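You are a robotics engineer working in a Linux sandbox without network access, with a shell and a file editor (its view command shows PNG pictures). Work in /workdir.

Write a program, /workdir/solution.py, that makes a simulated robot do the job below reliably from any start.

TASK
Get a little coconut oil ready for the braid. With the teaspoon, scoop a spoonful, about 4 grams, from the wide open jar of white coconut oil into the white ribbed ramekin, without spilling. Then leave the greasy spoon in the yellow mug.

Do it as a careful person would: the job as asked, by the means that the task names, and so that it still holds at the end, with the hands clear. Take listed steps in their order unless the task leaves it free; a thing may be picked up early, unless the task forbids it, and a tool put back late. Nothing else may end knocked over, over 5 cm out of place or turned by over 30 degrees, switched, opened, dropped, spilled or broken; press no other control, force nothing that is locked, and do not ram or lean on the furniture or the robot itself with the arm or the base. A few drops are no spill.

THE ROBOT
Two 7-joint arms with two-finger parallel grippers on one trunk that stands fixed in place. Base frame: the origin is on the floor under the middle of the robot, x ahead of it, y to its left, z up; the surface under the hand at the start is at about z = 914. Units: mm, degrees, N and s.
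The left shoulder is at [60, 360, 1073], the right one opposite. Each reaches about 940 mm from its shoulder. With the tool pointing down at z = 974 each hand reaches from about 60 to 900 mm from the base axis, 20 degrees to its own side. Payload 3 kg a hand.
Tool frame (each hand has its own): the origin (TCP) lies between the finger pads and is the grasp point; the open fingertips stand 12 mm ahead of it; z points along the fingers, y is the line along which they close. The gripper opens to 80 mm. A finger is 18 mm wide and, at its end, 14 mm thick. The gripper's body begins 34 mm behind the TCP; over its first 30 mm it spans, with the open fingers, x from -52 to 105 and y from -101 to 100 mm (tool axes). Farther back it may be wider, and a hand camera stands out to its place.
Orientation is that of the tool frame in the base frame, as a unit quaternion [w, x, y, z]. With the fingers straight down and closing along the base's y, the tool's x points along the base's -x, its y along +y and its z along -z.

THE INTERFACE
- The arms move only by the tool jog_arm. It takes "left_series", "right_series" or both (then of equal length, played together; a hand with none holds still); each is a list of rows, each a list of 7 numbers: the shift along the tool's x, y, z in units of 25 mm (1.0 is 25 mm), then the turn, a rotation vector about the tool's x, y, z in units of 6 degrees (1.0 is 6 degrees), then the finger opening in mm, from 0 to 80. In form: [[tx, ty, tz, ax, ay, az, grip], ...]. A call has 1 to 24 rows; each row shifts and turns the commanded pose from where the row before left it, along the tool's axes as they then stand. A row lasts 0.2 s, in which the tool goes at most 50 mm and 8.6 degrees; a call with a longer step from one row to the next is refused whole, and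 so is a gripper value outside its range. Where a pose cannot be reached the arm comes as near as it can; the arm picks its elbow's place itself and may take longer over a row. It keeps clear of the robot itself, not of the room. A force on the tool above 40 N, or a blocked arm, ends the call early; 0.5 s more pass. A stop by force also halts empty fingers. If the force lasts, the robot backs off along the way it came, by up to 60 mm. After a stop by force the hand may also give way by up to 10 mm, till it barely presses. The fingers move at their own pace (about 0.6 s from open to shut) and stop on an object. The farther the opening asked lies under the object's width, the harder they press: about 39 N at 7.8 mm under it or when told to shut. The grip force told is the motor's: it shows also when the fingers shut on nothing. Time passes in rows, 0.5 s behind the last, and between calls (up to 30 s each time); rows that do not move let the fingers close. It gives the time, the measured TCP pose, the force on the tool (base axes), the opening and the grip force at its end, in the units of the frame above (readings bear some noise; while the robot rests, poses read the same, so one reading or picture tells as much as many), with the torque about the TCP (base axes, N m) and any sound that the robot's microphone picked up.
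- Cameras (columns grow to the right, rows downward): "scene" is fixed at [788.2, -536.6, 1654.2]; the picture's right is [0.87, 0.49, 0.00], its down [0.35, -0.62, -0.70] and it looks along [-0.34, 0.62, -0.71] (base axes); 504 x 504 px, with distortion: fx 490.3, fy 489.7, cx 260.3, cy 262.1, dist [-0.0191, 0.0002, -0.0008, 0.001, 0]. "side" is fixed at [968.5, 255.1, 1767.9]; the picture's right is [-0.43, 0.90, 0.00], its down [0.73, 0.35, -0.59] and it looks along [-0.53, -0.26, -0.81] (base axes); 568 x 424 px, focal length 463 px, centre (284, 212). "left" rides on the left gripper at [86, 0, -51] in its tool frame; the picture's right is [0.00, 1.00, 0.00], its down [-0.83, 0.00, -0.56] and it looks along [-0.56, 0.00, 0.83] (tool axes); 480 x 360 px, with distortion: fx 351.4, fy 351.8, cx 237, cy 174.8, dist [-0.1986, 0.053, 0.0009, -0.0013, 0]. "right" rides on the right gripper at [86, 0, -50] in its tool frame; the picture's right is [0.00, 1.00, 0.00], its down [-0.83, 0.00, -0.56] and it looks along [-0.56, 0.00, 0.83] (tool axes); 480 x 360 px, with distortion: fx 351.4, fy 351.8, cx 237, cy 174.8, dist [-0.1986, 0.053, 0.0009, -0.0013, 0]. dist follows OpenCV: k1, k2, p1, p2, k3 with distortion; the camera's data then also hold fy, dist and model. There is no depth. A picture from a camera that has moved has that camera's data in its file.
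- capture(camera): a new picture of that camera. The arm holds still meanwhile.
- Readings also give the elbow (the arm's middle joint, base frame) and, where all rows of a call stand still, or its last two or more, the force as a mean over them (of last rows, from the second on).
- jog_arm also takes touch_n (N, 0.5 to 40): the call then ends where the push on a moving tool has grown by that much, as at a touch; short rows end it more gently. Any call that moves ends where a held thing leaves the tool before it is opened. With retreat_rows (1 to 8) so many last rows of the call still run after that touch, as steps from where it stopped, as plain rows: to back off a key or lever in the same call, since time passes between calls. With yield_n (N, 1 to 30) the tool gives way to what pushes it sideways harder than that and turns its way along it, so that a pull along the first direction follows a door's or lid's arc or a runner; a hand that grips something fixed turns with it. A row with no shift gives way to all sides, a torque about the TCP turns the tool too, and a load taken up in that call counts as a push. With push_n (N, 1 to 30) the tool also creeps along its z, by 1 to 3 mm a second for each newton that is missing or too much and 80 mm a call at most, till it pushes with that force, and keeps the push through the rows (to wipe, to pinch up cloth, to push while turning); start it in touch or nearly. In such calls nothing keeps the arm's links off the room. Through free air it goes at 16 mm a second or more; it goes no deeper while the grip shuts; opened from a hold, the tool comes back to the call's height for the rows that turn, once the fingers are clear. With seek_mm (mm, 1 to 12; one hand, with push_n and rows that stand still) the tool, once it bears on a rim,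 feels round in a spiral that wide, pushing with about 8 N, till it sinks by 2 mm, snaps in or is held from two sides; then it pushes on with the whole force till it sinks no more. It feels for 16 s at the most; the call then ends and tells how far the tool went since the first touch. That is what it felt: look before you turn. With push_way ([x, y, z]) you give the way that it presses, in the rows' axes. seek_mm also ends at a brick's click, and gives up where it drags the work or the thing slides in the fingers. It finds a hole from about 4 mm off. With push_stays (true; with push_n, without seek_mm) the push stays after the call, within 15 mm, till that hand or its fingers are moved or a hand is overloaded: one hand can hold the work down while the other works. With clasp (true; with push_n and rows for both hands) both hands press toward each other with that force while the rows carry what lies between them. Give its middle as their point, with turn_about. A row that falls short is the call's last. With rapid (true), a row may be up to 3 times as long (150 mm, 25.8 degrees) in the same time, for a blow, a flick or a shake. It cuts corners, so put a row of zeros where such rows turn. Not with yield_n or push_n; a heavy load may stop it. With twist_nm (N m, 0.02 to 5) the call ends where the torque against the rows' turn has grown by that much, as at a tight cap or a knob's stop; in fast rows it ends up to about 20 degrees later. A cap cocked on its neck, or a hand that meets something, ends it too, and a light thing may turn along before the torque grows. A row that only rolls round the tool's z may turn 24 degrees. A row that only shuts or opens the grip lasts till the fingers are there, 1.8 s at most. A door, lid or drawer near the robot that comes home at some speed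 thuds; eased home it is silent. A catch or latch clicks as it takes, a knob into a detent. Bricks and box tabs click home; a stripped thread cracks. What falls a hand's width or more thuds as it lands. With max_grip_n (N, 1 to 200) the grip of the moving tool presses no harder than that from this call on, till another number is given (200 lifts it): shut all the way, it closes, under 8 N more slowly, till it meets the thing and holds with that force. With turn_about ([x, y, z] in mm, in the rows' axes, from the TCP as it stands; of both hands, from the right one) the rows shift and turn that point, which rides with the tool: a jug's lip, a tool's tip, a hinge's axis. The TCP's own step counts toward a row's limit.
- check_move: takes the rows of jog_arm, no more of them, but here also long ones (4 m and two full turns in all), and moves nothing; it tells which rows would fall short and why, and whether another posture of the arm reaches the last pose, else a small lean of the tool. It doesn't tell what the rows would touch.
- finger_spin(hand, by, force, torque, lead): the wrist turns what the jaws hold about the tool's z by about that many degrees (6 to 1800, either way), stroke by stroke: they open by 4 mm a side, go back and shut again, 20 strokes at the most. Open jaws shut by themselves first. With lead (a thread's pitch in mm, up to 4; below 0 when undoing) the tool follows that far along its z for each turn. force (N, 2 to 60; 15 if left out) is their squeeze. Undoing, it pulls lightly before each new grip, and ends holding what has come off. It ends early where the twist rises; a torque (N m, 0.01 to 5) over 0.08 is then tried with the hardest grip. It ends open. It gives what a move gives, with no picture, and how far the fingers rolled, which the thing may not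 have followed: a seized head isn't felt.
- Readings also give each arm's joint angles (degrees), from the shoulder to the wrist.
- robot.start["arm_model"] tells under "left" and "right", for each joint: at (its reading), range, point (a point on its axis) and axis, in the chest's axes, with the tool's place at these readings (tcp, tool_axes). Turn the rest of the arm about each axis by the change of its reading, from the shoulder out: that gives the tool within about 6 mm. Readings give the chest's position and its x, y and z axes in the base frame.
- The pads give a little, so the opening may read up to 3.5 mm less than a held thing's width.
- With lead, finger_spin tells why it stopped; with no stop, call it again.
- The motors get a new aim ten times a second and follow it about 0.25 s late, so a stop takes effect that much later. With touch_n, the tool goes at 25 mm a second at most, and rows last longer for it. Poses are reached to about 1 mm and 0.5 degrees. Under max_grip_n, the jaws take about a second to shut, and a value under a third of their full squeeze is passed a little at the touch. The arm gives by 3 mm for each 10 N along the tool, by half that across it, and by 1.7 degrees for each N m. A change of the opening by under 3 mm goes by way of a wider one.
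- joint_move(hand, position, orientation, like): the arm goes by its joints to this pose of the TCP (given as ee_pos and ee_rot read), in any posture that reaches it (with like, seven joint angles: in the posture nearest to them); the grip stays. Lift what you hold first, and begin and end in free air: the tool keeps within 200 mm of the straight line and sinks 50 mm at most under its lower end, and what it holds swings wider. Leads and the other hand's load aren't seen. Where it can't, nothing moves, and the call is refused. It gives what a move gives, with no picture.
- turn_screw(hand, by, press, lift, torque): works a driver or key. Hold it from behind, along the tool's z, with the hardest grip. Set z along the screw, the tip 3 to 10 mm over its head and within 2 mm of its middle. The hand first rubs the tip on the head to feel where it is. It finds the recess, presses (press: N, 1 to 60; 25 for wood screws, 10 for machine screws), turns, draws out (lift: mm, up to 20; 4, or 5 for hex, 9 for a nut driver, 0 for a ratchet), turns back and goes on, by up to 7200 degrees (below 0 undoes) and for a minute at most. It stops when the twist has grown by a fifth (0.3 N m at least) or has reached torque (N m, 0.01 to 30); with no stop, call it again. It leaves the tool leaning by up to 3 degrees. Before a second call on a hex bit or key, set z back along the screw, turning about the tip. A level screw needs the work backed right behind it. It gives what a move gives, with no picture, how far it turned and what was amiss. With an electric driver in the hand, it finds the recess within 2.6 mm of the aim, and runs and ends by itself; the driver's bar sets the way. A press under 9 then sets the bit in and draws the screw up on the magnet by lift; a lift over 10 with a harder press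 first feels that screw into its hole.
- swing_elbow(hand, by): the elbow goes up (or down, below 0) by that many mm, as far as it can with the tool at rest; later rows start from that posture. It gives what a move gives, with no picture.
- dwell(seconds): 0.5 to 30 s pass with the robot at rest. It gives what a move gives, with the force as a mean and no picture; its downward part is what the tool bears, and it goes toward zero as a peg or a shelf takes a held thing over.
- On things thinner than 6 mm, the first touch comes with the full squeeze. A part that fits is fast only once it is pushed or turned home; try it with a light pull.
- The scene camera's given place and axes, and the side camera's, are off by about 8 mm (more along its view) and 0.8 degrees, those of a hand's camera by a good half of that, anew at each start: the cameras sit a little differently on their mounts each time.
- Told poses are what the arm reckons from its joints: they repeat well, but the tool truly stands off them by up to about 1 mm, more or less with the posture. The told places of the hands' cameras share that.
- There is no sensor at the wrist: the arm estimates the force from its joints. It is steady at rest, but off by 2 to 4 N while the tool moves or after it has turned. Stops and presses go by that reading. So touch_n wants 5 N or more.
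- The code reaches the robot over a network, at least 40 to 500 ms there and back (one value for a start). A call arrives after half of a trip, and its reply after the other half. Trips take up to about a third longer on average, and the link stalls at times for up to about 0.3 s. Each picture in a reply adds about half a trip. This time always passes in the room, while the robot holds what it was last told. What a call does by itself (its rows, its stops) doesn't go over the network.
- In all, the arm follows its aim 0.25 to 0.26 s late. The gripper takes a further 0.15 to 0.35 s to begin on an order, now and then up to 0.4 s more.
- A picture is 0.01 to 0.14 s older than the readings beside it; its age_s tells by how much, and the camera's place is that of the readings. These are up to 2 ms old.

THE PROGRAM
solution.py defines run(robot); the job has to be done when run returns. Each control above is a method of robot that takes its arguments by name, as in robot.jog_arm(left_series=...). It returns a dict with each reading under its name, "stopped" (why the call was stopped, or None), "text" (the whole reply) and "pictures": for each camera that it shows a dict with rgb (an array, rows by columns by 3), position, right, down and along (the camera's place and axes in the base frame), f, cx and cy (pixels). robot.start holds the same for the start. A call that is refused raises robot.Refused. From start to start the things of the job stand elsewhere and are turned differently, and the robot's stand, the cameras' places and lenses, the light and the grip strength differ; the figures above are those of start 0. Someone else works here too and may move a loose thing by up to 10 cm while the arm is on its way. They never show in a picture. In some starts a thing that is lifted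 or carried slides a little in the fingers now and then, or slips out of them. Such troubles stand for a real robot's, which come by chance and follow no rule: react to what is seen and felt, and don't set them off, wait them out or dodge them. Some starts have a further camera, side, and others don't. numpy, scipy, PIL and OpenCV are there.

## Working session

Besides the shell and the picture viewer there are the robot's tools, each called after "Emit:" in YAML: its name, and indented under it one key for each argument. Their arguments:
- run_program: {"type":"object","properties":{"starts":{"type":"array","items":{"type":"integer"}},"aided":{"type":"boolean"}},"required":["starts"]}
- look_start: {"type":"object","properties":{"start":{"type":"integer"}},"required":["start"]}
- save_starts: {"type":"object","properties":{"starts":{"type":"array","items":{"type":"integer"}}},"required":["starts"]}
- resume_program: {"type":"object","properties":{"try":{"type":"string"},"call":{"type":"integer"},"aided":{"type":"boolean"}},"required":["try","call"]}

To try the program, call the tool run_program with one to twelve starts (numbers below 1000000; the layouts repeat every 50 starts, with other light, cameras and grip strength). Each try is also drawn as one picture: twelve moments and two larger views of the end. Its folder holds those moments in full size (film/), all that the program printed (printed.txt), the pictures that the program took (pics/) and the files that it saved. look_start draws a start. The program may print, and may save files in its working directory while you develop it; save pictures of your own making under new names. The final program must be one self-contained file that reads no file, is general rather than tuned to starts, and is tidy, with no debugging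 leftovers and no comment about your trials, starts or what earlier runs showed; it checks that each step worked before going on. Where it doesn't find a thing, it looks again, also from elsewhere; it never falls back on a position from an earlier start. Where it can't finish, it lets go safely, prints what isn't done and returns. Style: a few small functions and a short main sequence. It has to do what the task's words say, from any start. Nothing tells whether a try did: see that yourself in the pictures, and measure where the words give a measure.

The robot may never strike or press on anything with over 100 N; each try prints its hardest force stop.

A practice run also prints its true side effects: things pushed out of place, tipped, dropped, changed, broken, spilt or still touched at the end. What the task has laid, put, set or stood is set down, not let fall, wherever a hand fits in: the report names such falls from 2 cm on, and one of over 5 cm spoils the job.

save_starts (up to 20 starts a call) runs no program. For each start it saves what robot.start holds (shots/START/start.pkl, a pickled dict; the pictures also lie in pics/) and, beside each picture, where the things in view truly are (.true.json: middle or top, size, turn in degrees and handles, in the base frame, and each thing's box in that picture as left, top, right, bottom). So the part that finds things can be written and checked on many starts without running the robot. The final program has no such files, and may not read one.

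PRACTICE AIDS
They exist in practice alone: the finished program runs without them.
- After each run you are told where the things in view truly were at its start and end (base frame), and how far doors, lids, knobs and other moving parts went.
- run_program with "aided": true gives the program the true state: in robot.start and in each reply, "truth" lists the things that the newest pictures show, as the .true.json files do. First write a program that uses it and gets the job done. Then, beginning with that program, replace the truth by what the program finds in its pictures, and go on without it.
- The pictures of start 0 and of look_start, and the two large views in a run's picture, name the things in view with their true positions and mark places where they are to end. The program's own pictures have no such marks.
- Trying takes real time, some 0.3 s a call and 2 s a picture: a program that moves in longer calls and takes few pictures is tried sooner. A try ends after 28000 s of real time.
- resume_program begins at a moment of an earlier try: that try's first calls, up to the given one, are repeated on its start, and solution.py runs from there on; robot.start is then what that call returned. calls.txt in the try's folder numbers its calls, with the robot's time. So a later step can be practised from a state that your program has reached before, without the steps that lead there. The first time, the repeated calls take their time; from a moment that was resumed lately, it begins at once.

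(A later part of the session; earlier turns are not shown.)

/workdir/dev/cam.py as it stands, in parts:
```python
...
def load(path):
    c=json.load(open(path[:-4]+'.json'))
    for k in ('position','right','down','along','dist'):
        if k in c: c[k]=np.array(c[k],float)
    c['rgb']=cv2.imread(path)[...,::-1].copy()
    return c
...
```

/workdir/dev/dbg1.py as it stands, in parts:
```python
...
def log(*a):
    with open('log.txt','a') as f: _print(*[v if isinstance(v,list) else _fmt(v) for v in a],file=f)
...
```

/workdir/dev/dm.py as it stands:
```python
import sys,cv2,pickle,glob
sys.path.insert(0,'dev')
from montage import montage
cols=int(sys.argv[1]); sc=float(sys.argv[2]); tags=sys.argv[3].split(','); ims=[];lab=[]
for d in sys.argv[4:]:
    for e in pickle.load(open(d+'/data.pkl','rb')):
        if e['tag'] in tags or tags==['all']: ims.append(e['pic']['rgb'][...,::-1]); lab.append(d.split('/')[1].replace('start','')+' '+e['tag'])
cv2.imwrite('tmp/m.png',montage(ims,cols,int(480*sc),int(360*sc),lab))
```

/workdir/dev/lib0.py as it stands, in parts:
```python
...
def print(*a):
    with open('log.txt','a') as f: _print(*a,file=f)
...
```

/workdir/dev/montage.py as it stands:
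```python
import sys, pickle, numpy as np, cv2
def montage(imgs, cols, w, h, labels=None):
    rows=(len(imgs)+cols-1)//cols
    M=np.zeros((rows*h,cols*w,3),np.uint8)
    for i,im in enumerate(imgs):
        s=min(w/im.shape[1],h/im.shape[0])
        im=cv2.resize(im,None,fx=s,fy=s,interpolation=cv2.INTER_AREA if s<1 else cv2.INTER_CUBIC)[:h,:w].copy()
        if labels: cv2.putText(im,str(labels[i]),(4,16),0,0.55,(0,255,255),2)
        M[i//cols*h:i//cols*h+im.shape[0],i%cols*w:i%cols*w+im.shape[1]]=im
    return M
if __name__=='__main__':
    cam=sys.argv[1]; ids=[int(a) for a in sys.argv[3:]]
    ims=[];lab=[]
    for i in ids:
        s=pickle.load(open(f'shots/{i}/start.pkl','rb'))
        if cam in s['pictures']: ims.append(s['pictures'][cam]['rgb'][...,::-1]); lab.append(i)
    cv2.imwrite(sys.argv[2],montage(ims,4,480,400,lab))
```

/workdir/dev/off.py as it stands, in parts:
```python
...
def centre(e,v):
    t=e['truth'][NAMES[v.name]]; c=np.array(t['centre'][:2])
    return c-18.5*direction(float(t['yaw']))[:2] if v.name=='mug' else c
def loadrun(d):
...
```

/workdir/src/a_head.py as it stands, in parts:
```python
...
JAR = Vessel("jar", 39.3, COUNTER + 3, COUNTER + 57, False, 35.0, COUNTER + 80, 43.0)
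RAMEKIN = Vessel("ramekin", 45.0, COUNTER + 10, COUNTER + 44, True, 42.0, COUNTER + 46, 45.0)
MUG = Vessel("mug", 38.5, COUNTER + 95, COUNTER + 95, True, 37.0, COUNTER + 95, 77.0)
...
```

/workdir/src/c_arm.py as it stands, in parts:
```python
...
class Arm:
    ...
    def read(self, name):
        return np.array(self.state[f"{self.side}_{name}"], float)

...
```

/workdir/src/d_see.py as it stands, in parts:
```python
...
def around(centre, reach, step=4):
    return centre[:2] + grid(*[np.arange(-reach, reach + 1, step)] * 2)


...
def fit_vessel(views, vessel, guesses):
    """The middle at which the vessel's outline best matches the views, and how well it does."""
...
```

Emit:
run_program:
  starts: [0,1,3,4,7,10]
  aided: true

```text
start 0: the program ran to its end; ended at 197 s after 109 calls; force stops 0; side effects: none; picture: runs/020_start0/film.png
truly, at the start (base frame, mm): teaspoon middle [614.0, 263.0, 921.0], turned -166.0 degrees; coconut oil jar middle [437.0, -127.0, 954.0], turned 156.0 degrees; oil dish middle [645.0, -184.0, 937.0], turned 72.0 degrees; mug middle [769.0, -40.0, 961.0], turned -62.0 degrees; pizza key middle [503.0, -398.0, 1092.0], slid to -0.0 (shut 0.0, open 2.0); popcorn key middle [545.0, -398.0, 1092.0], slid to -0.0 (shut 0.0, open 2.0); plate key middle [524.0, -398.0, 1078.0], slid to -0.0 (shut 0.0, open 2.0); drink key middle [545.0, -398.0, 1078.0], slid to -0.0 (shut 0.0, open 2.0); melt key middle [502.0, -398.0, 1064.0], slid to -0.0 (shut 0.0, open 2.0); soften key middle [524.0, -398.0, 1064.0], slid to -0.0 (shut 0.0, open 2.0); one minute key middle [502.0, -398.0, 1050.0], slid to -0.0 (shut 0.0, open 2.0); reheat key middle [545.0, -398.0, 1064.0], slid to -0.0 (shut 0.0, open 2.0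); thirty second key middle [524.0, -398.0, 1050.0], slid to -0.0 (shut 0.0, open 2.0); ten second key middle [545.0, -398.0, 1050.0], slid to -0.0 (shut 0.0, open 2.0); three key middle [502.0, -398.0, 1030.0], slid to -0.0 (shut 0.0, open 2.0); two key middle [523.0, -398.0, 1030.0], slid to -0.0 (shut 0.0, open 2.0)
truly, at the end (base frame, mm): teaspoon middle [543.0, 79.0, 921.0], turned 148.0 degrees; coconut oil jar middle [437.0, -127.0, 954.0], turned 156.0 degrees; oil dish middle [645.0, -184.0, 937.0], turned 72.0 degrees; mug middle [769.0, -40.0, 961.0], turned -62.0 degrees; pizza key middle [503.0, -398.0, 1092.0], slid to -0.0 (shut 0.0, open 2.0); popcorn key middle [545.0, -398.0, 1092.0], slid to -0.0 (shut 0.0, open 2.0); drink key middle [545.0, -398.0, 1078.0], slid to -0.0 (shut 0.0, open 2.0); stop key middle [544.0, -398.0, 985.0], slid to -0.0 (shut 0.0, open 2.0); door release button middle [523.0, -396.0, 956.0], slid to -0.0 (shut 0.0, open 5.0); microwave middle [709.0, -569.0, 1049.0], turned 180.0 degrees
truly, parts that move: pizza key slides from 0 (shut) to 2 (open) mm: -0 at the start, -0 to -0 on the way, -0 at the end; popcorn key slides from 0 (shut) to 2 (open) mm: -0 at the start, -0 to -0 on the way, -0 at the end; plate key slides from 0 (shut) to 2 (open) mm: -0 at the start, -0 to -0 on the way, -0 at the end; drink key slides from 0 (shut) to 2 (open) mm: -0 at the start, -0 to -0 on the way, -0 at the end; melt key slides from 0 (shut) to 2 (open) mm: -0 at the start, -0 to -0 on the way, -0 at the end; soften key slides from 0 (shut) to 2 (open) mm: -0 at the start, -0 to -0 on the way, -0 at the end; one minute key slides from 0 (shut) to 2 (open) mm: -0 at the start, -0 to -0 on the way, -0 at the end; reheat key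 slides from 0 (shut) to 2 (open) mm: -0 at the start, -0 to -0 on the way, -0 at the end
Not done: the spoon cannot be taken up.

start 1: the program ran to its end; ended at 109 s after 65 calls; force stops 0; side effects: none; picture: runs/020_start1/film.png
truly, at the start (base frame, mm): teaspoon middle [577.0, 419.0, 921.0], turned -85.0 degrees; coconut oil jar middle [426.0, -108.0, 954.0], turned -68.0 degrees; oil dish middle [529.0, 11.0, 937.0], turned -175.0 degrees; mug middle [611.0, -145.0, 961.0], turned 152.0 degrees; popcorn key middle [495.0, -398.0, 1092.0], slid to -0.0 (shut 0.0, open 2.0); potato key middle [474.0, -398.0, 1092.0], slid to -0.0 (shut 0.0, open 2.0); drink key middle [495.0, -398.0, 1078.0], slid to -0.0 (shut 0.0, open 2.0); plate key middle [474.0, -398.0, 1078.0], slid to -0.0 (shut 0.0, open 2.0); veg key middle [453.0, -398.0, 1078.0], slid to -0.0 (shut 0.0, open 2.0); reheat key middle [495.0, -398.0, 1064.0], slid to -0.0 (shut 0.0, open 2.0); melt key middle [452.0, -398.0, 1064.0], slid to -0.0 (shut 0.0, open 2.0); ten second key middle [495.0, -398.0, 1050.0], slid to -0.0 (shut 0.0, open 2.0); thirty second key middle [474.0, -398.0, 1050.0], slid to -0.0 (shut 0.0, open 2.0); one minute key middle [452.0, -398.0, 1050.0], slid to -0.0 (shut 0.0, open 2.0); stop key middle [494.0, -398.0, 985.0], slid to -0.0 (shut 0.0, open 2.0); start key middle [452.0, -398.0, 985.0], slid to -0.0 (shut 0.0, open 2.0)
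truly, at the end (base frame, mm): teaspoon middle [616.0, -147.0, 980.0], turned -31.0 degrees; coconut oil jar middle [426.0, -108.0, 954.0], turned -68.0 degrees; oil dish middle [529.0, 11.0, 937.0], turned -175.0 degrees; mug middle [611.0, -145.0, 961.0], turned 152.0 degrees; pizza key middle [453.0, -398.0, 1092.0], slid to -0.0 (shut 0.0, open 2.0); potato key middle [474.0, -398.0, 1092.0], slid to -0.0 (shut 0.0, open 2.0); veg key middle [453.0, -398.0, 1078.0], slid to -0.0 (shut 0.0, open 2.0); plate key middle [474.0, -398.0, 1078.0], slid to -0.0 (shut 0.0, open 2.0); popcorn key middle [495.0, -398.0, 1092.0], slid to -0.0 (shut 0.0, open 2.0); melt key middle [452.0, -398.0, 1064.0], slid to -0.0 (shut 0.0, open 2.0); drink key middle [495.0, -398.0, 1078.0], slid to -0.0 (shut 0.0, open 2.0); one minute key middle [452.0, -398.0, 1050.0], slid to -0.0 (shut 0.0, open 2.0); reheat key middle [495.0, -398.0, 1064.0], slid to -0.0 (shut 0.0, open 2.0); thirty second key middle [474.0, -398.0, 1050.0], slid to -0.0 (shut 0.0, open 2.0); ten second key middle [495.0, -398.0, 1050.0], slid to -0.0 (shut 0.0, open 2.0); start key middle [452.0, -398.0, 985.0], slid to -0.0 (shut 0.0, open 2.0)
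truly, parts that move: popcorn key slides from 0 (shut) to 2 (open) mm: -0 at the start, -0 to -0 on the way, -0 at the end; potato key slides from 0 (shut) to 2 (open) mm: -0 at the start, -0 to -0 on the way, -0 at the end; drink key slides from 0 (shut) to 2 (open) mm: -0 at the start, -0 to -0 on the way, -0 at the end; plate key slides from 0 (shut) to 2 (open) mm: -0 at the start, -0 to -0 on the way, -0 at the end; veg key slides from 0 (shut) to 2 (open) mm: -0 at the start, -0 to -0 on the way, -0 at the end; reheat key slides from 0 (shut) to 2 (open) mm: -0 at the start, -0 to -0 on the way, -0 at the end; melt key slides from 0 (shut) to 2 (open) mm: -0 at the start, -0 to -0 on the way, -0 at the end; ten second key slides from 0 (shut) to 2 (open) mm: -0 at the start, -0 to -0 on the way, -0 at the end

start 3: the program ran to its end; ended at 158 s after 84 calls; force stops 0; side effects: none; picture: runs/020_start3/film.png
truly, at the start (base frame, mm): teaspoon middle [636.0, 366.0, 921.0], turned -32.0 degrees; coconut oil jar middle [729.0, -105.0, 954.0], turned 101.0 degrees; oil dish middle [592.0, -136.0, 937.0], turned 75.0 degrees; mug middle [771.0, -292.0, 961.0], turned 50.0 degrees; pizza key middle [553.0, -398.0, 1092.0], slid to -0.0 (shut 0.0, open 2.0); potato key middle [574.0, -398.0, 1092.0], slid to -0.0 (shut 0.0, open 2.0); popcorn key middle [595.0, -398.0, 1092.0], slid to -0.0 (shut 0.0, open 2.0); veg key middle [553.0, -398.0, 1078.0], slid to -0.0 (shut 0.0, open 2.0); plate key middle [574.0, -398.0, 1078.0], slid to -0.0 (shut 0.0, open 2.0); drink key middle [595.0, -398.0, 1078.0], slid to -0.0 (shut 0.0, open 2.0); melt key middle [552.0, -398.0, 1064.0], slid to -0.0 (shut 0.0, open 2.0); soften key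 middle [574.0, -398.0, 1064.0], slid to -0.0 (shut 0.0, open 2.0); reheat key middle [595.0, -398.0, 1064.0], slid to -0.0 (shut 0.0, open 2.0); one minute key middle [552.0, -398.0, 1050.0], slid to -0.0 (shut 0.0, open 2.0); thirty second key middle [574.0, -398.0, 1050.0], slid to -0.0 (shut 0.0, open 2.0); ten second key middle [595.0, -398.0, 1050.0], slid to -0.0 (shut 0.0, open 2.0)
truly, at the end (base frame, mm): teaspoon middle [618.0, 316.0, 921.0], turned -28.0 degrees; coconut oil jar middle [729.0, -105.0, 954.0], turned 101.0 degrees; oil dish middle [592.0, -136.0, 937.0], turned 75.0 degrees; mug middle [771.0, -292.0, 961.0], turned 50.0 degrees; pizza key middle [553.0, -398.0, 1092.0], slid to -0.0 (shut 0.0, open 2.0); veg key middle [553.0, -398.0, 1078.0], slid to -0.0 (shut 0.0, open 2.0); potato key middle [574.0, -398.0, 1092.0], slid to -0.0 (shut 0.0, open 2.0); plate key middle [574.0, -398.0, 1078.0], slid to -0.0 (shut 0.0, open 2.0); popcorn key middle [595.0, -398.0, 1092.0], slid to -0.0 (shut 0.0, open 2.0); soften key middle [574.0, -398.0, 1064.0], slid to -0.0 (shut 0.0, open 2.0); drink key middle [595.0, -398.0, 1078.0], slid to -0.0 (shut 0.0, open 2.0); reheat key middle [595.0, -398.0, 1064.0], slid to -0.0 (shut 0.0, open 2.0); ten second key middle [595.0, -398.0, 1050.0], slid to -0.0 (shut 0.0, open 2.0); start key middle [552.0, -398.0, 985.0], slid to -0.0 (shut 0.0, open 2.0); stop key middle [594.0, -398.0, 985.0], slid to -0.0 (shut 0.0, open 2.0); harbour picture middle [463.0, -787.0, 1355.0], turned 180.0 degrees
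truly, parts that move: pizza key slides from 0 (shut) to 2 (open) mm: -0 at the start, -0 to -0 on the way, -0 at the end; potato key slides from 0 (shut) to 2 (open) mm: -0 at the start, -0 to -0 on the way, -0 at the end; popcorn key slides from 0 (shut) to 2 (open) mm: -0 at the start, -0 to -0 on the way, -0 at the end; veg key slides from 0 (shut) to 2 (open) mm: -0 at the start, -0 to -0 on the way, -0 at the end; plate key slides from 0 (shut) to 2 (open) mm: -0 at the start, -0 to -0 on the way, -0 at the end; drink key slides from 0 (shut) to 2 (open) mm: -0 at the start, -0 to -0 on the way, -0 at the end; melt key slides from 0 (shut) to 2 (open) mm: -0 at the start, -0 to -0 on the way, -0 at the end; soften key slides from 0 (shut) to 2 (open) mm: -0 at the start, -0 to -0 on the way, -0 at the end
Not done: the spoon cannot be taken up.

start 4: the program ran to its end; ended at 150 s after 82 calls; force stops 0; side effects: none; picture: runs/020_start4/film.png
truly, at the start (base frame, mm): teaspoon middle [552.0, 371.0, 921.0], turned -35.0 degrees; coconut oil jar middle [387.0, 11.0, 954.0], turned 87.0 degrees; oil dish middle [565.0, -63.0, 937.0], turned -73.0 degrees; mug middle [680.0, 60.0, 961.0], turned -170.0 degrees; popcorn key middle [495.0, -348.0, 1092.0], slid to -0.0 (shut 0.0, open 2.0); potato key middle [474.0, -348.0, 1092.0], slid to -0.0 (shut 0.0, open 2.0); pizza key middle [453.0, -348.0, 1092.0], slid to -0.0 (shut 0.0, open 2.0); drink key middle [495.0, -348.0, 1078.0], slid to -0.0 (shut 0.0, open 2.0); plate key middle [474.0, -348.0, 1078.0], slid to -0.0 (shut 0.0, open 2.0); veg key middle [453.0, -348.0, 1078.0], slid to -0.0 (shut 0.0, open 2.0); reheat key middle [495.0, -348.0, 1064.0], slid to -0.0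 (shut 0.0, open 2.0); soften key middle [474.0, -348.0, 1064.0], slid to -0.0 (shut 0.0, open 2.0); melt key middle [452.0, -348.0, 1064.0], slid to -0.0 (shut 0.0, open 2.0); ten second key middle [495.0, -348.0, 1050.0], slid to -0.0 (shut 0.0, open 2.0); thirty second key middle [474.0, -348.0, 1050.0], slid to -0.0 (shut 0.0, open 2.0); one minute key middle [452.0, -348.0, 1050.0], slid to -0.0 (shut 0.0, open 2.0)
truly, at the end (base frame, mm): teaspoon middle [698.0, 77.0, 981.0], turned -92.0 degrees; coconut oil jar middle [387.0, 11.0, 954.0], turned 87.0 degrees; oil dish middle [565.0, -63.0, 937.0], turned -73.0 degrees; mug middle [680.0, 60.0, 961.0], turned -170.0 degrees; pizza key middle [453.0, -348.0, 1092.0], slid to -0.0 (shut 0.0, open 2.0); potato key middle [474.0, -348.0, 1092.0], slid to -0.0 (shut 0.0, open 2.0); veg key middle [453.0, -348.0, 1078.0], slid to -0.0 (shut 0.0, open 2.0); plate key middle [474.0, -348.0, 1078.0], slid to -0.0 (shut 0.0, open 2.0); popcorn key middle [495.0, -348.0, 1092.0], slid to -0.0 (shut 0.0, open 2.0); melt key middle [452.0, -348.0, 1064.0], slid to -0.0 (shut 0.0, open 2.0); drink key middle [495.0, -348.0, 1078.0], slid to -0.0 (shut 0.0, open 2.0); soften key middle [474.0, -348.0, 1064.0], slid to -0.0 (shut 0.0, open 2.0); one minute key middle [452.0, -348.0, 1050.0], slid to -0.0 (shut 0.0, open 2.0); thirty second key middle [474.0, -348.0, 1050.0], slid to -0.0 (shut 0.0, open 2.0); reheat key middle [495.0, -348.0, 1064.0], slid to -0.0 (shut 0.0, open 2.0); ten second key middle [495.0, -348.0, 1050.0], slid to -0.0 (shut 0.0, open 2.0)
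truly, parts that move: popcorn key slides from 0 (shut) to 2 (open) mm: -0 at the start, -0 to -0 on the way, -0 at the end; potato key slides from 0 (shut) to 2 (open) mm: -0 at the start, -0 to -0 on the way, -0 at the end; pizza key slides from 0 (shut) to 2 (open) mm: -0 at the start, -0 to -0 on the way, -0 at the end; drink key slides from 0 (shut) to 2 (open) mm: -0 at the start, -0 to -0 on the way, -0 at the end; plate key slides from 0 (shut) to 2 (open) mm: -0 at the start, -0 to -0 on the way, -0 at the end; veg key slides from 0 (shut) to 2 (open) mm: -0 at the start, -0 to -0 on the way, -0 at the end; reheat key slides from 0 (shut) to 2 (open) mm: -0 at the start, -0 to -0 on the way, -0 at the end; soften key slides from 0 (shut) to 2 (open) mm: -0 at the start, -0 to -0 on the way, -0 at the end

start 7: the program ran to its end; ended at 322 s after 255 calls; force stops 0; side effects: none; picture: runs/020_start7/film.png
truly, at the start (base frame, mm): teaspoon middle [536.0, 225.0, 921.0], turned 34.0 degrees; coconut oil jar middle [647.0, -116.0, 954.0], turned 96.0 degrees; oil dish middle [685.0, 39.0, 937.0], turned -123.0 degrees; mug middle [630.0, -256.0, 961.0], turned 101.0 degrees; popcorn key middle [545.0, -348.0, 1092.0], slid to -0.0 (shut 0.0, open 2.0); potato key middle [524.0, -348.0, 1092.0], slid to -0.0 (shut 0.0, open 2.0); pizza key middle [503.0, -348.0, 1092.0], slid to -0.0 (shut 0.0, open 2.0); drink key middle [545.0, -348.0, 1078.0], slid to -0.0 (shut 0.0, open 2.0); plate key middle [524.0, -348.0, 1078.0], slid to -0.0 (shut 0.0, open 2.0); veg key middle [503.0, -348.0, 1078.0], slid to -0.0 (shut 0.0, open 2.0); reheat key middle [545.0, -348.0, 1064.0], slid to -0.0 (shut 0.0, open 2.0); soften key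 middle [524.0, -348.0, 1064.0], slid to -0.0 (shut 0.0, open 2.0); melt key middle [502.0, -348.0, 1064.0], slid to -0.0 (shut 0.0, open 2.0); ten second key middle [545.0, -348.0, 1050.0], slid to -0.0 (shut 0.0, open 2.0); thirty second key middle [524.0, -348.0, 1050.0], slid to -0.0 (shut 0.0, open 2.0); one minute key middle [502.0, -348.0, 1050.0], slid to -0.0 (shut 0.0, open 2.0)
truly, at the end (base frame, mm): teaspoon middle [601.0, 160.0, 921.0], turned -30.0 degrees; coconut oil jar middle [647.0, -116.0, 954.0], turned 96.0 degrees; oil dish middle [685.0, 39.0, 937.0], turned -123.0 degrees; mug middle [630.0, -256.0, 961.0], turned 101.0 degrees; pizza key middle [503.0, -348.0, 1092.0], slid to -0.0 (shut 0.0, open 2.0); veg key middle [503.0, -348.0, 1078.0], slid to -0.0 (shut 0.0, open 2.0); potato key middle [524.0, -348.0, 1092.0], slid to -0.0 (shut 0.0, open 2.0); melt key middle [502.0, -348.0, 1064.0], slid to -0.0 (shut 0.0, open 2.0); plate key middle [524.0, -348.0, 1078.0], slid to -0.0 (shut 0.0, open 2.0); popcorn key middle [545.0, -348.0, 1092.0], slid to -0.0 (shut 0.0, open 2.0); one minute key middle [502.0, -348.0, 1050.0], slid to -0.0 (shut 0.0, open 2.0); soften key middle [524.0, -348.0, 1064.0], slid to -0.0 (shut 0.0, open 2.0); drink key middle [545.0, -348.0, 1078.0], slid to -0.0 (shut 0.0, open 2.0); thirty second key middle [524.0, -348.0, 1050.0], slid to -0.0 (shut 0.0, open 2.0); reheat key middle [545.0, -348.0, 1064.0], slid to -0.0 (shut 0.0, open 2.0); ten second key middle [545.0, -348.0, 1050.0], slid to -0.0 (shut 0.0, open 2.0)
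truly, parts that move: popcorn key slides from 0 (shut) to 2 (open) mm: -0 at the start, -0 to -0 on the way, -0 at the end; potato key slides from 0 (shut) to 2 (open) mm: -0 at the start, -0 to -0 on the way, -0 at the end; pizza key slides from 0 (shut) to 2 (open) mm: -0 at the start, -0 to -0 on the way, -0 at the end; drink key slides from 0 (shut) to 2 (open) mm: -0 at the start, -0 to -0 on the way, -0 at the end; plate key slides from 0 (shut) to 2 (open) mm: -0 at the start, -0 to -0 on the way, -0 at the end; veg key slides from 0 (shut) to 2 (open) mm: -0 at the start, -0 to -0 on the way, -0 at the end; reheat key slides from 0 (shut) to 2 (open) mm: -0 at the start, -0 to -0 on the way, -0 at the end; soften key slides from 0 (shut) to 2 (open) mm: -0 at the start, -0 to -0 on the way, -0 at the end
Not done: the spoon cannot be taken up.

start 10: the program ran to its end; ended at 80 s after 41 calls; force stops 0; side effects: none; picture: runs/020_start10/film.png
truly, at the start (base frame, mm): teaspoon middle [503.0, 282.0, 921.0], turned 169.0 degrees; coconut oil jar middle [581.0, -67.0, 954.0], turned -12.0 degrees; oil dish middle [745.0, -94.0, 937.0], turned 87.0 degrees; mug middle [561.0, -190.0, 961.0], turned 165.0 degrees; pizza key middle [503.0, -398.0, 1092.0], slid to -0.0 (shut 0.0, open 2.0); potato key middle [524.0, -398.0, 1092.0], slid to -0.0 (shut 0.0, open 2.0); popcorn key middle [545.0, -398.0, 1092.0], slid to -0.0 (shut 0.0, open 2.0); veg key middle [503.0, -398.0, 1078.0], slid to -0.0 (shut 0.0, open 2.0); plate key middle [524.0, -398.0, 1078.0], slid to -0.0 (shut 0.0, open 2.0); drink key middle [545.0, -398.0, 1078.0], slid to -0.0 (shut 0.0, open 2.0); melt key middle [502.0, -398.0, 1064.0], slid to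 -0.0 (shut 0.0, open 2.0); soften key middle [524.0, -398.0, 1064.0], slid to -0.0 (shut 0.0, open 2.0); reheat key middle [545.0, -398.0, 1064.0], slid to -0.0 (shut 0.0, open 2.0); one minute key middle [502.0, -398.0, 1050.0], slid to -0.0 (shut 0.0, open 2.0); thirty second key middle [524.0, -398.0, 1050.0], slid to -0.0 (shut 0.0, open 2.0); ten second key middle [545.0, -398.0, 1050.0], slid to -0.0 (shut 0.0, open 2.0)
truly, at the end (base frame, mm): teaspoon middle [503.0, 282.0, 921.0], turned 169.0 degrees; coconut oil jar middle [581.0, -67.0, 954.0], turned -12.0 degrees; oil dish middle [745.0, -94.0, 937.0], turned 87.0 degrees; mug middle [561.0, -190.0, 961.0], turned 165.0 degrees; pizza key middle [503.0, -398.0, 1092.0], slid to -0.0 (shut 0.0, open 2.0); veg key middle [503.0, -398.0, 1078.0], slid to -0.0 (shut 0.0, open 2.0); potato key middle [524.0, -398.0, 1092.0], slid to -0.0 (shut 0.0, open 2.0); melt key middle [502.0, -398.0, 1064.0], slid to -0.0 (shut 0.0, open 2.0); popcorn key middle [545.0, -398.0, 1092.0], slid to -0.0 (shut 0.0, open 2.0); soften key middle [524.0, -398.0, 1064.0], slid to -0.0 (shut 0.0, open 2.0); drink key middle [545.0, -398.0, 1078.0], slid to -0.0 (shut 0.0, open 2.0); reheat key middle [545.0, -398.0, 1064.0], slid to -0.0 (shut 0.0, open 2.0); ten second key middle [545.0, -398.0, 1050.0], slid to -0.0 (shut 0.0, open 2.0); start key middle [502.0, -398.0, 985.0], slid to -0.0 (shut 0.0, open 2.0); stop key middle [544.0, -398.0, 985.0], slid to -0.0 (shut 0.0, open 2.0); door release button middle [523.0, -396.0, 956.0], slid to -0.0 (shut 0.0, open 5.0)
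truly, parts that move: pizza key slides from 0 (shut) to 2 (open) mm: -0 at the start, -0 to -0 on the way, -0 at the end; potato key slides from 0 (shut) to 2 (open) mm: -0 at the start, -0 to -0 on the way, -0 at the end; popcorn key slides from 0 (shut) to 2 (open) mm: -0 at the start, -0 to -0 on the way, -0 at the end; veg key slides from 0 (shut) to 2 (open) mm: -0 at the start, -0 to -0 on the way, -0 at the end; plate key slides from 0 (shut) to 2 (open) mm: -0 at the start, -0 to -0 on the way, -0 at the end; drink key slides from 0 (shut) to 2 (open) mm: -0 at the start, -0 to -0 on the way, -0 at the end; melt key slides from 0 (shut) to 2 (open) mm: -0 at the start, -0 to -0 on the way, -0 at the end; soften key slides from 0 (shut) to 2 (open) mm: -0 at the start, -0 to -0 on the way, -0 at the end
Not done: the spoon cannot be taken up.
```

```bash
cd /workdir; cat > dev/lg.sh <<'E'
#!/bin/bash
grep -v "^    " $1/log.txt | sed 's/np.float64(\([-0-9.]*\))/\1/g; s/\.0\([],) ]\)/\1/g; s/, /,/g' | cut -c1-${W:-170}
E
chmod +x dev/lg.sh; dev/lg.sh runs/020_start10 | head -22;  echo; dev/lg.sh runs/020_start7 | head -40
```

```text
> survey call 0
 vessel ramekin [743.5,-91.5] match 0.76 err [-1.5,2.5]
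 vessel jar [580.5,-65.8] match 0.75 err [-0.5,1.2]
 vessel mug [576.8,-191.8] match 0.85 err [-2.1,3]
 spoon (0.9,[502.4,280.5,914.5,168.8,0],False,True) mid [502.4,280.5,921.5] true [503,282,921] yaw 169 tilt 0
> grasp right [24] call 12
 chose right (-12,7.25,35,180,False) effort 0.0
 spoon (0.87,[504.3,281.2,914.5,168.5,0],False,True) mid [504.3,281.2,921.5] true [503,282,921] yaw 169 tilt 0
 spoon (0.88,[502.4,281.9,906,170,0],True,True) mid [502.4,281.9,913] true [503,282,921] yaw 169 tilt 0
> grasp right [24] call 17
 chose right (-12,19.01,35,180,True) effort 0.0
 spoon (0.82,[505.3,281.1,914.5,169.3,0],False,True) mid [505.3,281.1,921.5] true [503,282,921] yaw 169 tilt 0
> grasp right [24] call 20
 chose right (-12,7.25,35,180,False) effort 0.0
 spoon (0.75,[496.2,282.1,906,170.5,0],True,True) mid [496.2,282.1,913] true [503,282,921] yaw 169 tilt 0
> grasp right [24] call 23
 chose right (-12,19.01,35,180,True) effort 0.0
 spoon (0.8,[505.3,281.4,914.5,168.7,0],False,True) mid [505.3,281.4,921.5] true [503,282,921] yaw 169 tilt 0
> grasp right [24] call 26
 chose right (-12,7.25,35,180,False) effort 0.0
 spoon (0.85,[504.5,281.8,914.5,169.2,0],False,True) mid [504.5,281.8,921.5] true [503,282,921] yaw 169 tilt 0
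 spoon (0.88,[502.3,281.5,906,170.5,0],True,True) mid [502.3,281.5,913] true [503,282,921] yaw 169 tilt 0

> survey call 0
 vessel ramekin [652,-117.5] match 0.64 err [-33,-156.5]
 vessel jar [682.8,40] match 0.51 err [35.8,156]
 vessel mug [632.5,-272.5] match 0.75 err [-1,1.7]
 spoon (0.7,[533,225.7,914.5,33.2,0],False,True) mid [533,225.7,921.5] true [536,225,921] yaw 34 tilt 0
> grasp right [24] call 12
 chose right (-12,4,0,180,False) effort 6.83
 spoon (0.92,[536.6,223.8,914.5,33,0],False,True) mid [536.6,223.8,921.5] true [536,225,921] yaw 34 tilt 0
 spoon (0.86,[535.6,224.9,914.5,33.5,0],False,True) mid [535.6,224.9,921.5] true [536,225,921] yaw 34 tilt 0
> lay_down right call 20
 chose right [600,160,914,330,0] effort 0.0
> grasp right [24] call 25
  check 26 right hand would fall short: row 2,3,4 (row 2: the arm is stretched; short by 4 mm and 27 degrees; another posture of the arm reaches the last pose)
 chose right (-12,4,0,180,False) effort 16.42
 spoon (0.89,[597.9,161.6,914.5,329.2,0],False,True) mid [597.9,161.6,921.5] true [598,161,921] yaw -31 tilt 0
 spoon (0.87,[596.9,161.9,914.5,328.8,0],False,True) mid [596.9,161.9,921.5] true [598,161,921] yaw -31 tilt 0
> lay_down right call 34
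 chose right [600,160,914,330,0] effort 0.0
> grasp right [24] call 39
  check 40 right hand would fall short: row 2,3,4 (row 2: the arm is stretched; short by 4 mm and 30 degrees; another posture of the arm reaches the last pose)
 chose right (-12,4,0,180,False) effort 16.42
 spoon (0.91,[601.2,160.3,914.5,329.8,0],False,True) mid [601.2,160.3,921.5] true [602,159,921] yaw -30 tilt 0
 spoon (0.89,[600.1,160.4,914.5,329.3,0],False,True) mid [600.1,160.4,921.5] true [602,159,921] yaw -30 tilt 0
> lay_down right call 48
 chose right [600,160,914,330,0] effort 0.0
STOP 51 stopped in row 5 (right hand): the force on the tool changed by as much as was asked; the commanded pose now l
> grasp right [24] call 53
  check 54 right hand would fall short: row 2,3,4 (row 2: the arm is stretched; short by 4 mm and 31 degrees; another posture of the arm reaches the last pose)
 chose right (-12,4,0,180,False) effort 16.42
 spoon (0.9,[602.2,159.3,914.5,329.2,0],False,True) mid [602.2,159.3,921.5] true [601,159,921] yaw -30 tilt 0
 spoon (0.88,[599.9,160.7,914.5,329,0],False,True) mid [599.9,160.7,921.5] true [601,159,921] yaw -30 tilt 0
> lay_down right call 62
 chose right [600,160,914,330,0] effort 0.0
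> grasp right [24] call 67
  check 68 right hand would fall short: row 2,3,4 (row 2: the arm is stretched; short by 4 mm and 27 degrees; another posture of the arm reaches the last pose)
 chose right (-12,4,0,180,False) effort 16.42
 spoon (0.89,[602.2,160.3,914.5,329.5,0],False,True) mid [602.2,160.3,921.5] true [601,160,921] yaw -30 tilt 0
 spoon (0.87,[599.9,161.4,914.5,329.3,0],False,True) mid [599.9,161.4,921.5] true [601,160,921] yaw -30 tilt 0
> find_spoon [589.6,167.3,946.3,149,-0.1] call 76
STOP 77 stopped in row 3 (right hand): the held thing left the tool; the commanded pose is now the measured one
```

```bash
cd /workdir && sed -n 12,40p runs/020_start7/log.txt | cut -c1-150; python - <<'E'
import pickle
for i in (0,7,12,5,4):
    s=pickle.load(open(f'shots/{i}/start.pkl','rb')); print(i,s['chest position'],s['arm_model']['right']['point'][0],s['arm_model']['right']['range'])
E
dev/lg.sh runs/020_start7 | sed -n 41,56p; dev/lg.sh runs/020_start1 | tail -24
```

```text
 spoon (0.7, [533.0, 225.7, 914.5, 33.2, 0.0], False, True) mid [533.0, 225.7, 921.5] true [536.0, 225.0, 921.0] yaw 34.0 tilt 0
> grasp right [24] call 12
 chose right (-12, 4, 0, 180, False) effort 6.83
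    14 r 31.6 13 [526, 218, 1028] [-147, 1] w 60.0 F [1, -1, 0] q [35, 41, 24, 68, -17, 74, 26]
 spoon (0.92, [536.6, 223.8, 914.5, 33.0, 0.0], False, True) mid [536.6, 223.8, 921.5] true [536.0, 225.0, 921.0] yaw 34.0 tilt 0
    16 r 34.8 4 [526, 218, 948] [-147, 0] w 24.0 F [1, 1, 0] q [35, 45, 23, 74, -18, 65, 26]
 spoon (0.86, [535.6, 224.9, 914.5, 33.5, 0.0], False, True) mid [535.6, 224.9, 921.5] true [536.0, 225.0, 921.0] yaw 34.0 tilt 0
    18 r 37.7 4 [525, 218, 928] [-147, 0] w 24.0 F [0, -1, 1] q [35, 46, 23, 74, -18, 64, 27]
    19 r 39.0 1 [525, 218, 928] [-147, 0] w 5.8 F [0, -1, 1] q [35, 46, 23, 74, -18, 64, 27]
    20 r 39.9 1 [525, 218, 947] [-147, 0] w 5.8 F [1, -1, -2] q [35, 45, 23, 73, -18, 66, 27]
> lay_down right call 20
 chose right [600.0, 160.0, 914.0, 330.0, 0.0] effort 0.0
    22 r 42.6 8 [590, 166, 948] [150, 0] w 5.8 F [-3, 0, 1] q [37, 44, 11, 73, -8, 64, 78]
    23 r 44.3 5 [589, 166, 928] [149, 0] w 5.8 F [2, -2, 2] q [38, 45, 11, 73, -9, 63, 80]
    24 r 45.5 1 [589, 166, 927] [149, 0] w 23.8 F [2, -1, -1] q [38, 45, 11, 73, -9, 63, 80]
    25 r 46.7 3 [589, 166, 1007] [149, 0] w 23.8 F [1, -1, 0] q [38, 41, 11, 68, -8, 72, 79]
> grasp right [24] call 25
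  check 26 right hand would fall short: row 2, 3, 4 (row 2: the arm is stretched; short by 4.0 mm and 27.0 degrees; another posture of the arm reaches
 chose right (-12, 4, 0, 180, False) effort 16.42
    28 r 48.4 1 [590, 165, 1028] [150, 0] w 59.8 F [-1, -1, -1] q [38, 40, 11, 66, -7, 74, 78]
 spoon (0.89, [597.9, 161.6, 914.5, 329.2, 0.0], False, True) mid [597.9, 161.6, 921.5] true [598.0, 161.0, 921.0] yaw -31.0 tilt 0
    30 r 51.7 4 [588, 169, 948] [150, 0] w 23.8 F [1, -1, -1] q [36, 44, 12, 73, -10, 64, 80]
 spoon (0.87, [596.9, 161.9, 914.5, 328.8, 0.0], False, True) mid [596.9, 161.9, 921.5] true [598.0, 161.0, 921.0] yaw -31.0 tilt 0
    32 r 55.0 4 [586, 168, 928] [149, 0] w 23.8 F [0, 0, 0] q [37, 45, 12, 74, -10, 62, 81]
    33 r 56.6 1 [586, 168, 928] [149, 0] w 6.0 F [0, 1, 0] q [37, 45, 12, 74, -10, 62, 81]
    34 r 57.5 1 [586, 168, 947] [149, 0] w 6.0 F [0, 0, -1] q [37, 44, 12, 73, -9, 64, 81]
> lay_down right call 34
 chose right [600.0, 160.0, 914.0, 330.0, 0.0] effort 0.0
    36 r 58.8 1 [590, 166, 948] [150, 0] w 6.0 F [-1, 0, -1] q [36, 44, 12, 72, -10, 65, 79]
0 [-0.0, 0.1, 1073.0] [60.0, -360.0, 0.0] [[-164.0, 164.0], [-99.0, 99.0], [-164.0, 164.0], [6.0, 174.0], [-164.0, 164.0], [-33.0, 179.0], [-209.0, 119.0]]
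7 [-0.2, -0.2, 1073.1] [60.0, -360.0, 0.0] [[-164.0, 164.0], [-99.0, 99.0], [-164.0, 164.0], [6.0, 174.0], [-164.0, 164.0], [-33.0, 179.0], [-209.0, 119.0]]
12 [-0.0, -0.1, 1073.0] [60.0, -360.0, 0.0] [[-164.0, 164.0], [-99.0, 99.0], [-164.0, 164.0], [6.0, 174.0], [-164.0, 164.0], [-33.0, 179.0], [-209.0, 119.0]]
5 [0.1, -0.0, 1073.0] [60.0, -360.0, 0.0] [[-164.0, 164.0], [-99.0, 99.0], [-164.0, 164.0], [6.0, 174.0], [-164.0, 164.0], [-33.0, 179.0], [-209.0, 119.0]]
4 [-0.2, -0.0, 1073.0] [60.0, -360.0, 0.0] [[-164.0, 164.0], [-99.0, 99.0], [-164.0, 164.0], [6.0, 174.0], [-164.0, 164.0], [-33.0, 179.0], [-209.0, 119.0]]
 spoon (0.86,[596.3,162.1,914.5,328.7,0],False,True) mid [596.3,162.1,921.5] true [597,162,921] yaw -30 tilt 5
> grasp right [24] call 86
  check 87 right hand would fall short: row 1,2,3,4,5 (row 1: the arm is stretched; short by 10 mm and 17 degrees; another posture of the arm reaches the last pose
 chose right (-12,4,0,180,False) effort 17.79
 spoon (0.92,[596.5,163.2,914.5,329,0],False,True) mid [596.5,163.2,921.5] true [597,162,921] yaw -30 tilt 5
 spoon (0.88,[596.2,163.6,914.5,328.5,0],False,True) mid [596.2,163.6,921.5] true [597,162,921] yaw -30 tilt 5
> lay_down right call 95
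 chose right [600,160,914,330,0] effort 0.0
> grasp right [24] call 100
  check 101 right hand would fall short: row 2,3,4 (row 2: the arm is stretched; short by 4 mm and 31 degrees; another posture of the arm reaches the last pose)
 chose right (-12,4,0,180,False) effort 16.42
 spoon (0.93,[601.4,159.9,914.5,329.8,0],False,True) mid [601.4,159.9,921.5] true [601,159,921] yaw -30 tilt 5
 spoon (0.7,[607.9,155.5,906,328.8,0],True,True) mid [607.9,155.5,913] true [601,159,921] yaw -30 tilt 5
> grasp right [24] call 106
 chose right (-12,12.58,0,180,True) effort 22.19
 spoon (0.93,[601.8,160.1,914.5,329.8,0],False,True) mid [601.8,160.1,921.5] true [601,159,921] yaw -30 tilt 5
> grasp right [24] call 27
 chose right (-12,7.86,35,0,False) effort 0.0
 spoon (0.86,[549.2,195.3,914.5,329.8,0],False,True) mid [549.2,195.3,921.5] true [549,195,921] yaw -30 tilt 0
 spoon (0.93,[548.9,194.8,914.5,330,0],False,True) mid [548.9,194.8,921.5] true [549,195,921] yaw -30 tilt 0
> serve_oil call 35
> locate jar call 35
 vessel jar [426.8,-109.2] match 0.45 err [0.8,-1.2]
> check_hold call 38
 hold (-14.1,7.86,36.31) match 0.62 mid [412.4,-98.7,1057.5] [330.2,7.5] true [411,-98,1058] yaw -30 tilt 6
 chose right 330 effort 0.0
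> locate ramekin call 43
 vessel ramekin [529,10] match 0.91 err [0,-1]
> check_hold call 46
 hold (-14.1,7.86,35.44) match 0.64 mid [513.7,21.3,1022.7] [330.1,6.7] true [512,22,1023] yaw -31 tilt 6
 chose right 340 effort 0.0
> stow_spoon call 52
> locate mug call 52
 vessel mug [627.3,-153.8] match 0.82 err [-0.1,-0.1]
> check_hold call 55
 hold (-13.99,7.86,32.44) match 0.71 mid [610.5,-143.8,1073.2] [330.2,3.3] true [609,-143,1073] yaw -31 tilt 3
 chose right 330 effort 86.93
> locate mug call 61
 vessel mug [627.3,-153.8] match 0.8 err [-0.1,-0.1]
END 109.4 true [616,-147,980] yaw -31 tilt 59
```

```bash
cd /workdir && python dev/dm.py 5 0.65 survey runs/020_start7 runs/020_start4 && cat > dev/t14.py <<'E'
exec(open('dev/off.py').read())
np.set_printoptions(precision=2)
for d in sys.argv[1:]:
    D=loadrun(d); E=[e for e in D if e['tag']=='survey'][:5]; V=[e['view'] for e in E]; e=E[-1]
    M=np.array([[fit_vessel(V,v,around(centre(e,w),40))[1] for w in (RAMEKIN,JAR,MUG)] for v in (RAMEKIN,JAR,MUG)])
    print(d[5:],*M)
E
python dev/t14.py runs/019* runs/020*
```

```text
019_start12 [0.94 0.56 0.42] [0.44 0.68 0.31] [0.42 0.35 0.65]
019_start3 [0.97 0.62 0.27] [0.52 0.77 0.21] [0.42 0.49 0.53]
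019_start5 [0.79 0.54 0.44] [0.66 0.63 0.28] [0.43 0.34 0.88]
019_start6 [0.85 0.67 0.28] [0.68 0.82 0.28] [0.49 0.4  0.79]
020_start0 [0.97 0.26 0.32] [0.6  0.62 0.23] [0.42 0.36 0.75]
020_start1 [0.85 0.32 0.42] [0.54 0.56 0.3 ] [0.34 0.32 0.86]
020_start10 [0.77 0.62 0.47] [0.66 0.75 0.33] [0.47 0.43 0.85]
020_start3 [0.96 0.62 0.22] [0.47 0.76 0.16] [0.43 0.48 0.51]
020_start4 [0.94 0.37 0.19] [0.61 0.64 0.18] [0.4  0.28 0.75]
020_start7 [0.62 0.64 0.32] [0.51 0.75 0.32] [0.28 0.47 0.75]
```

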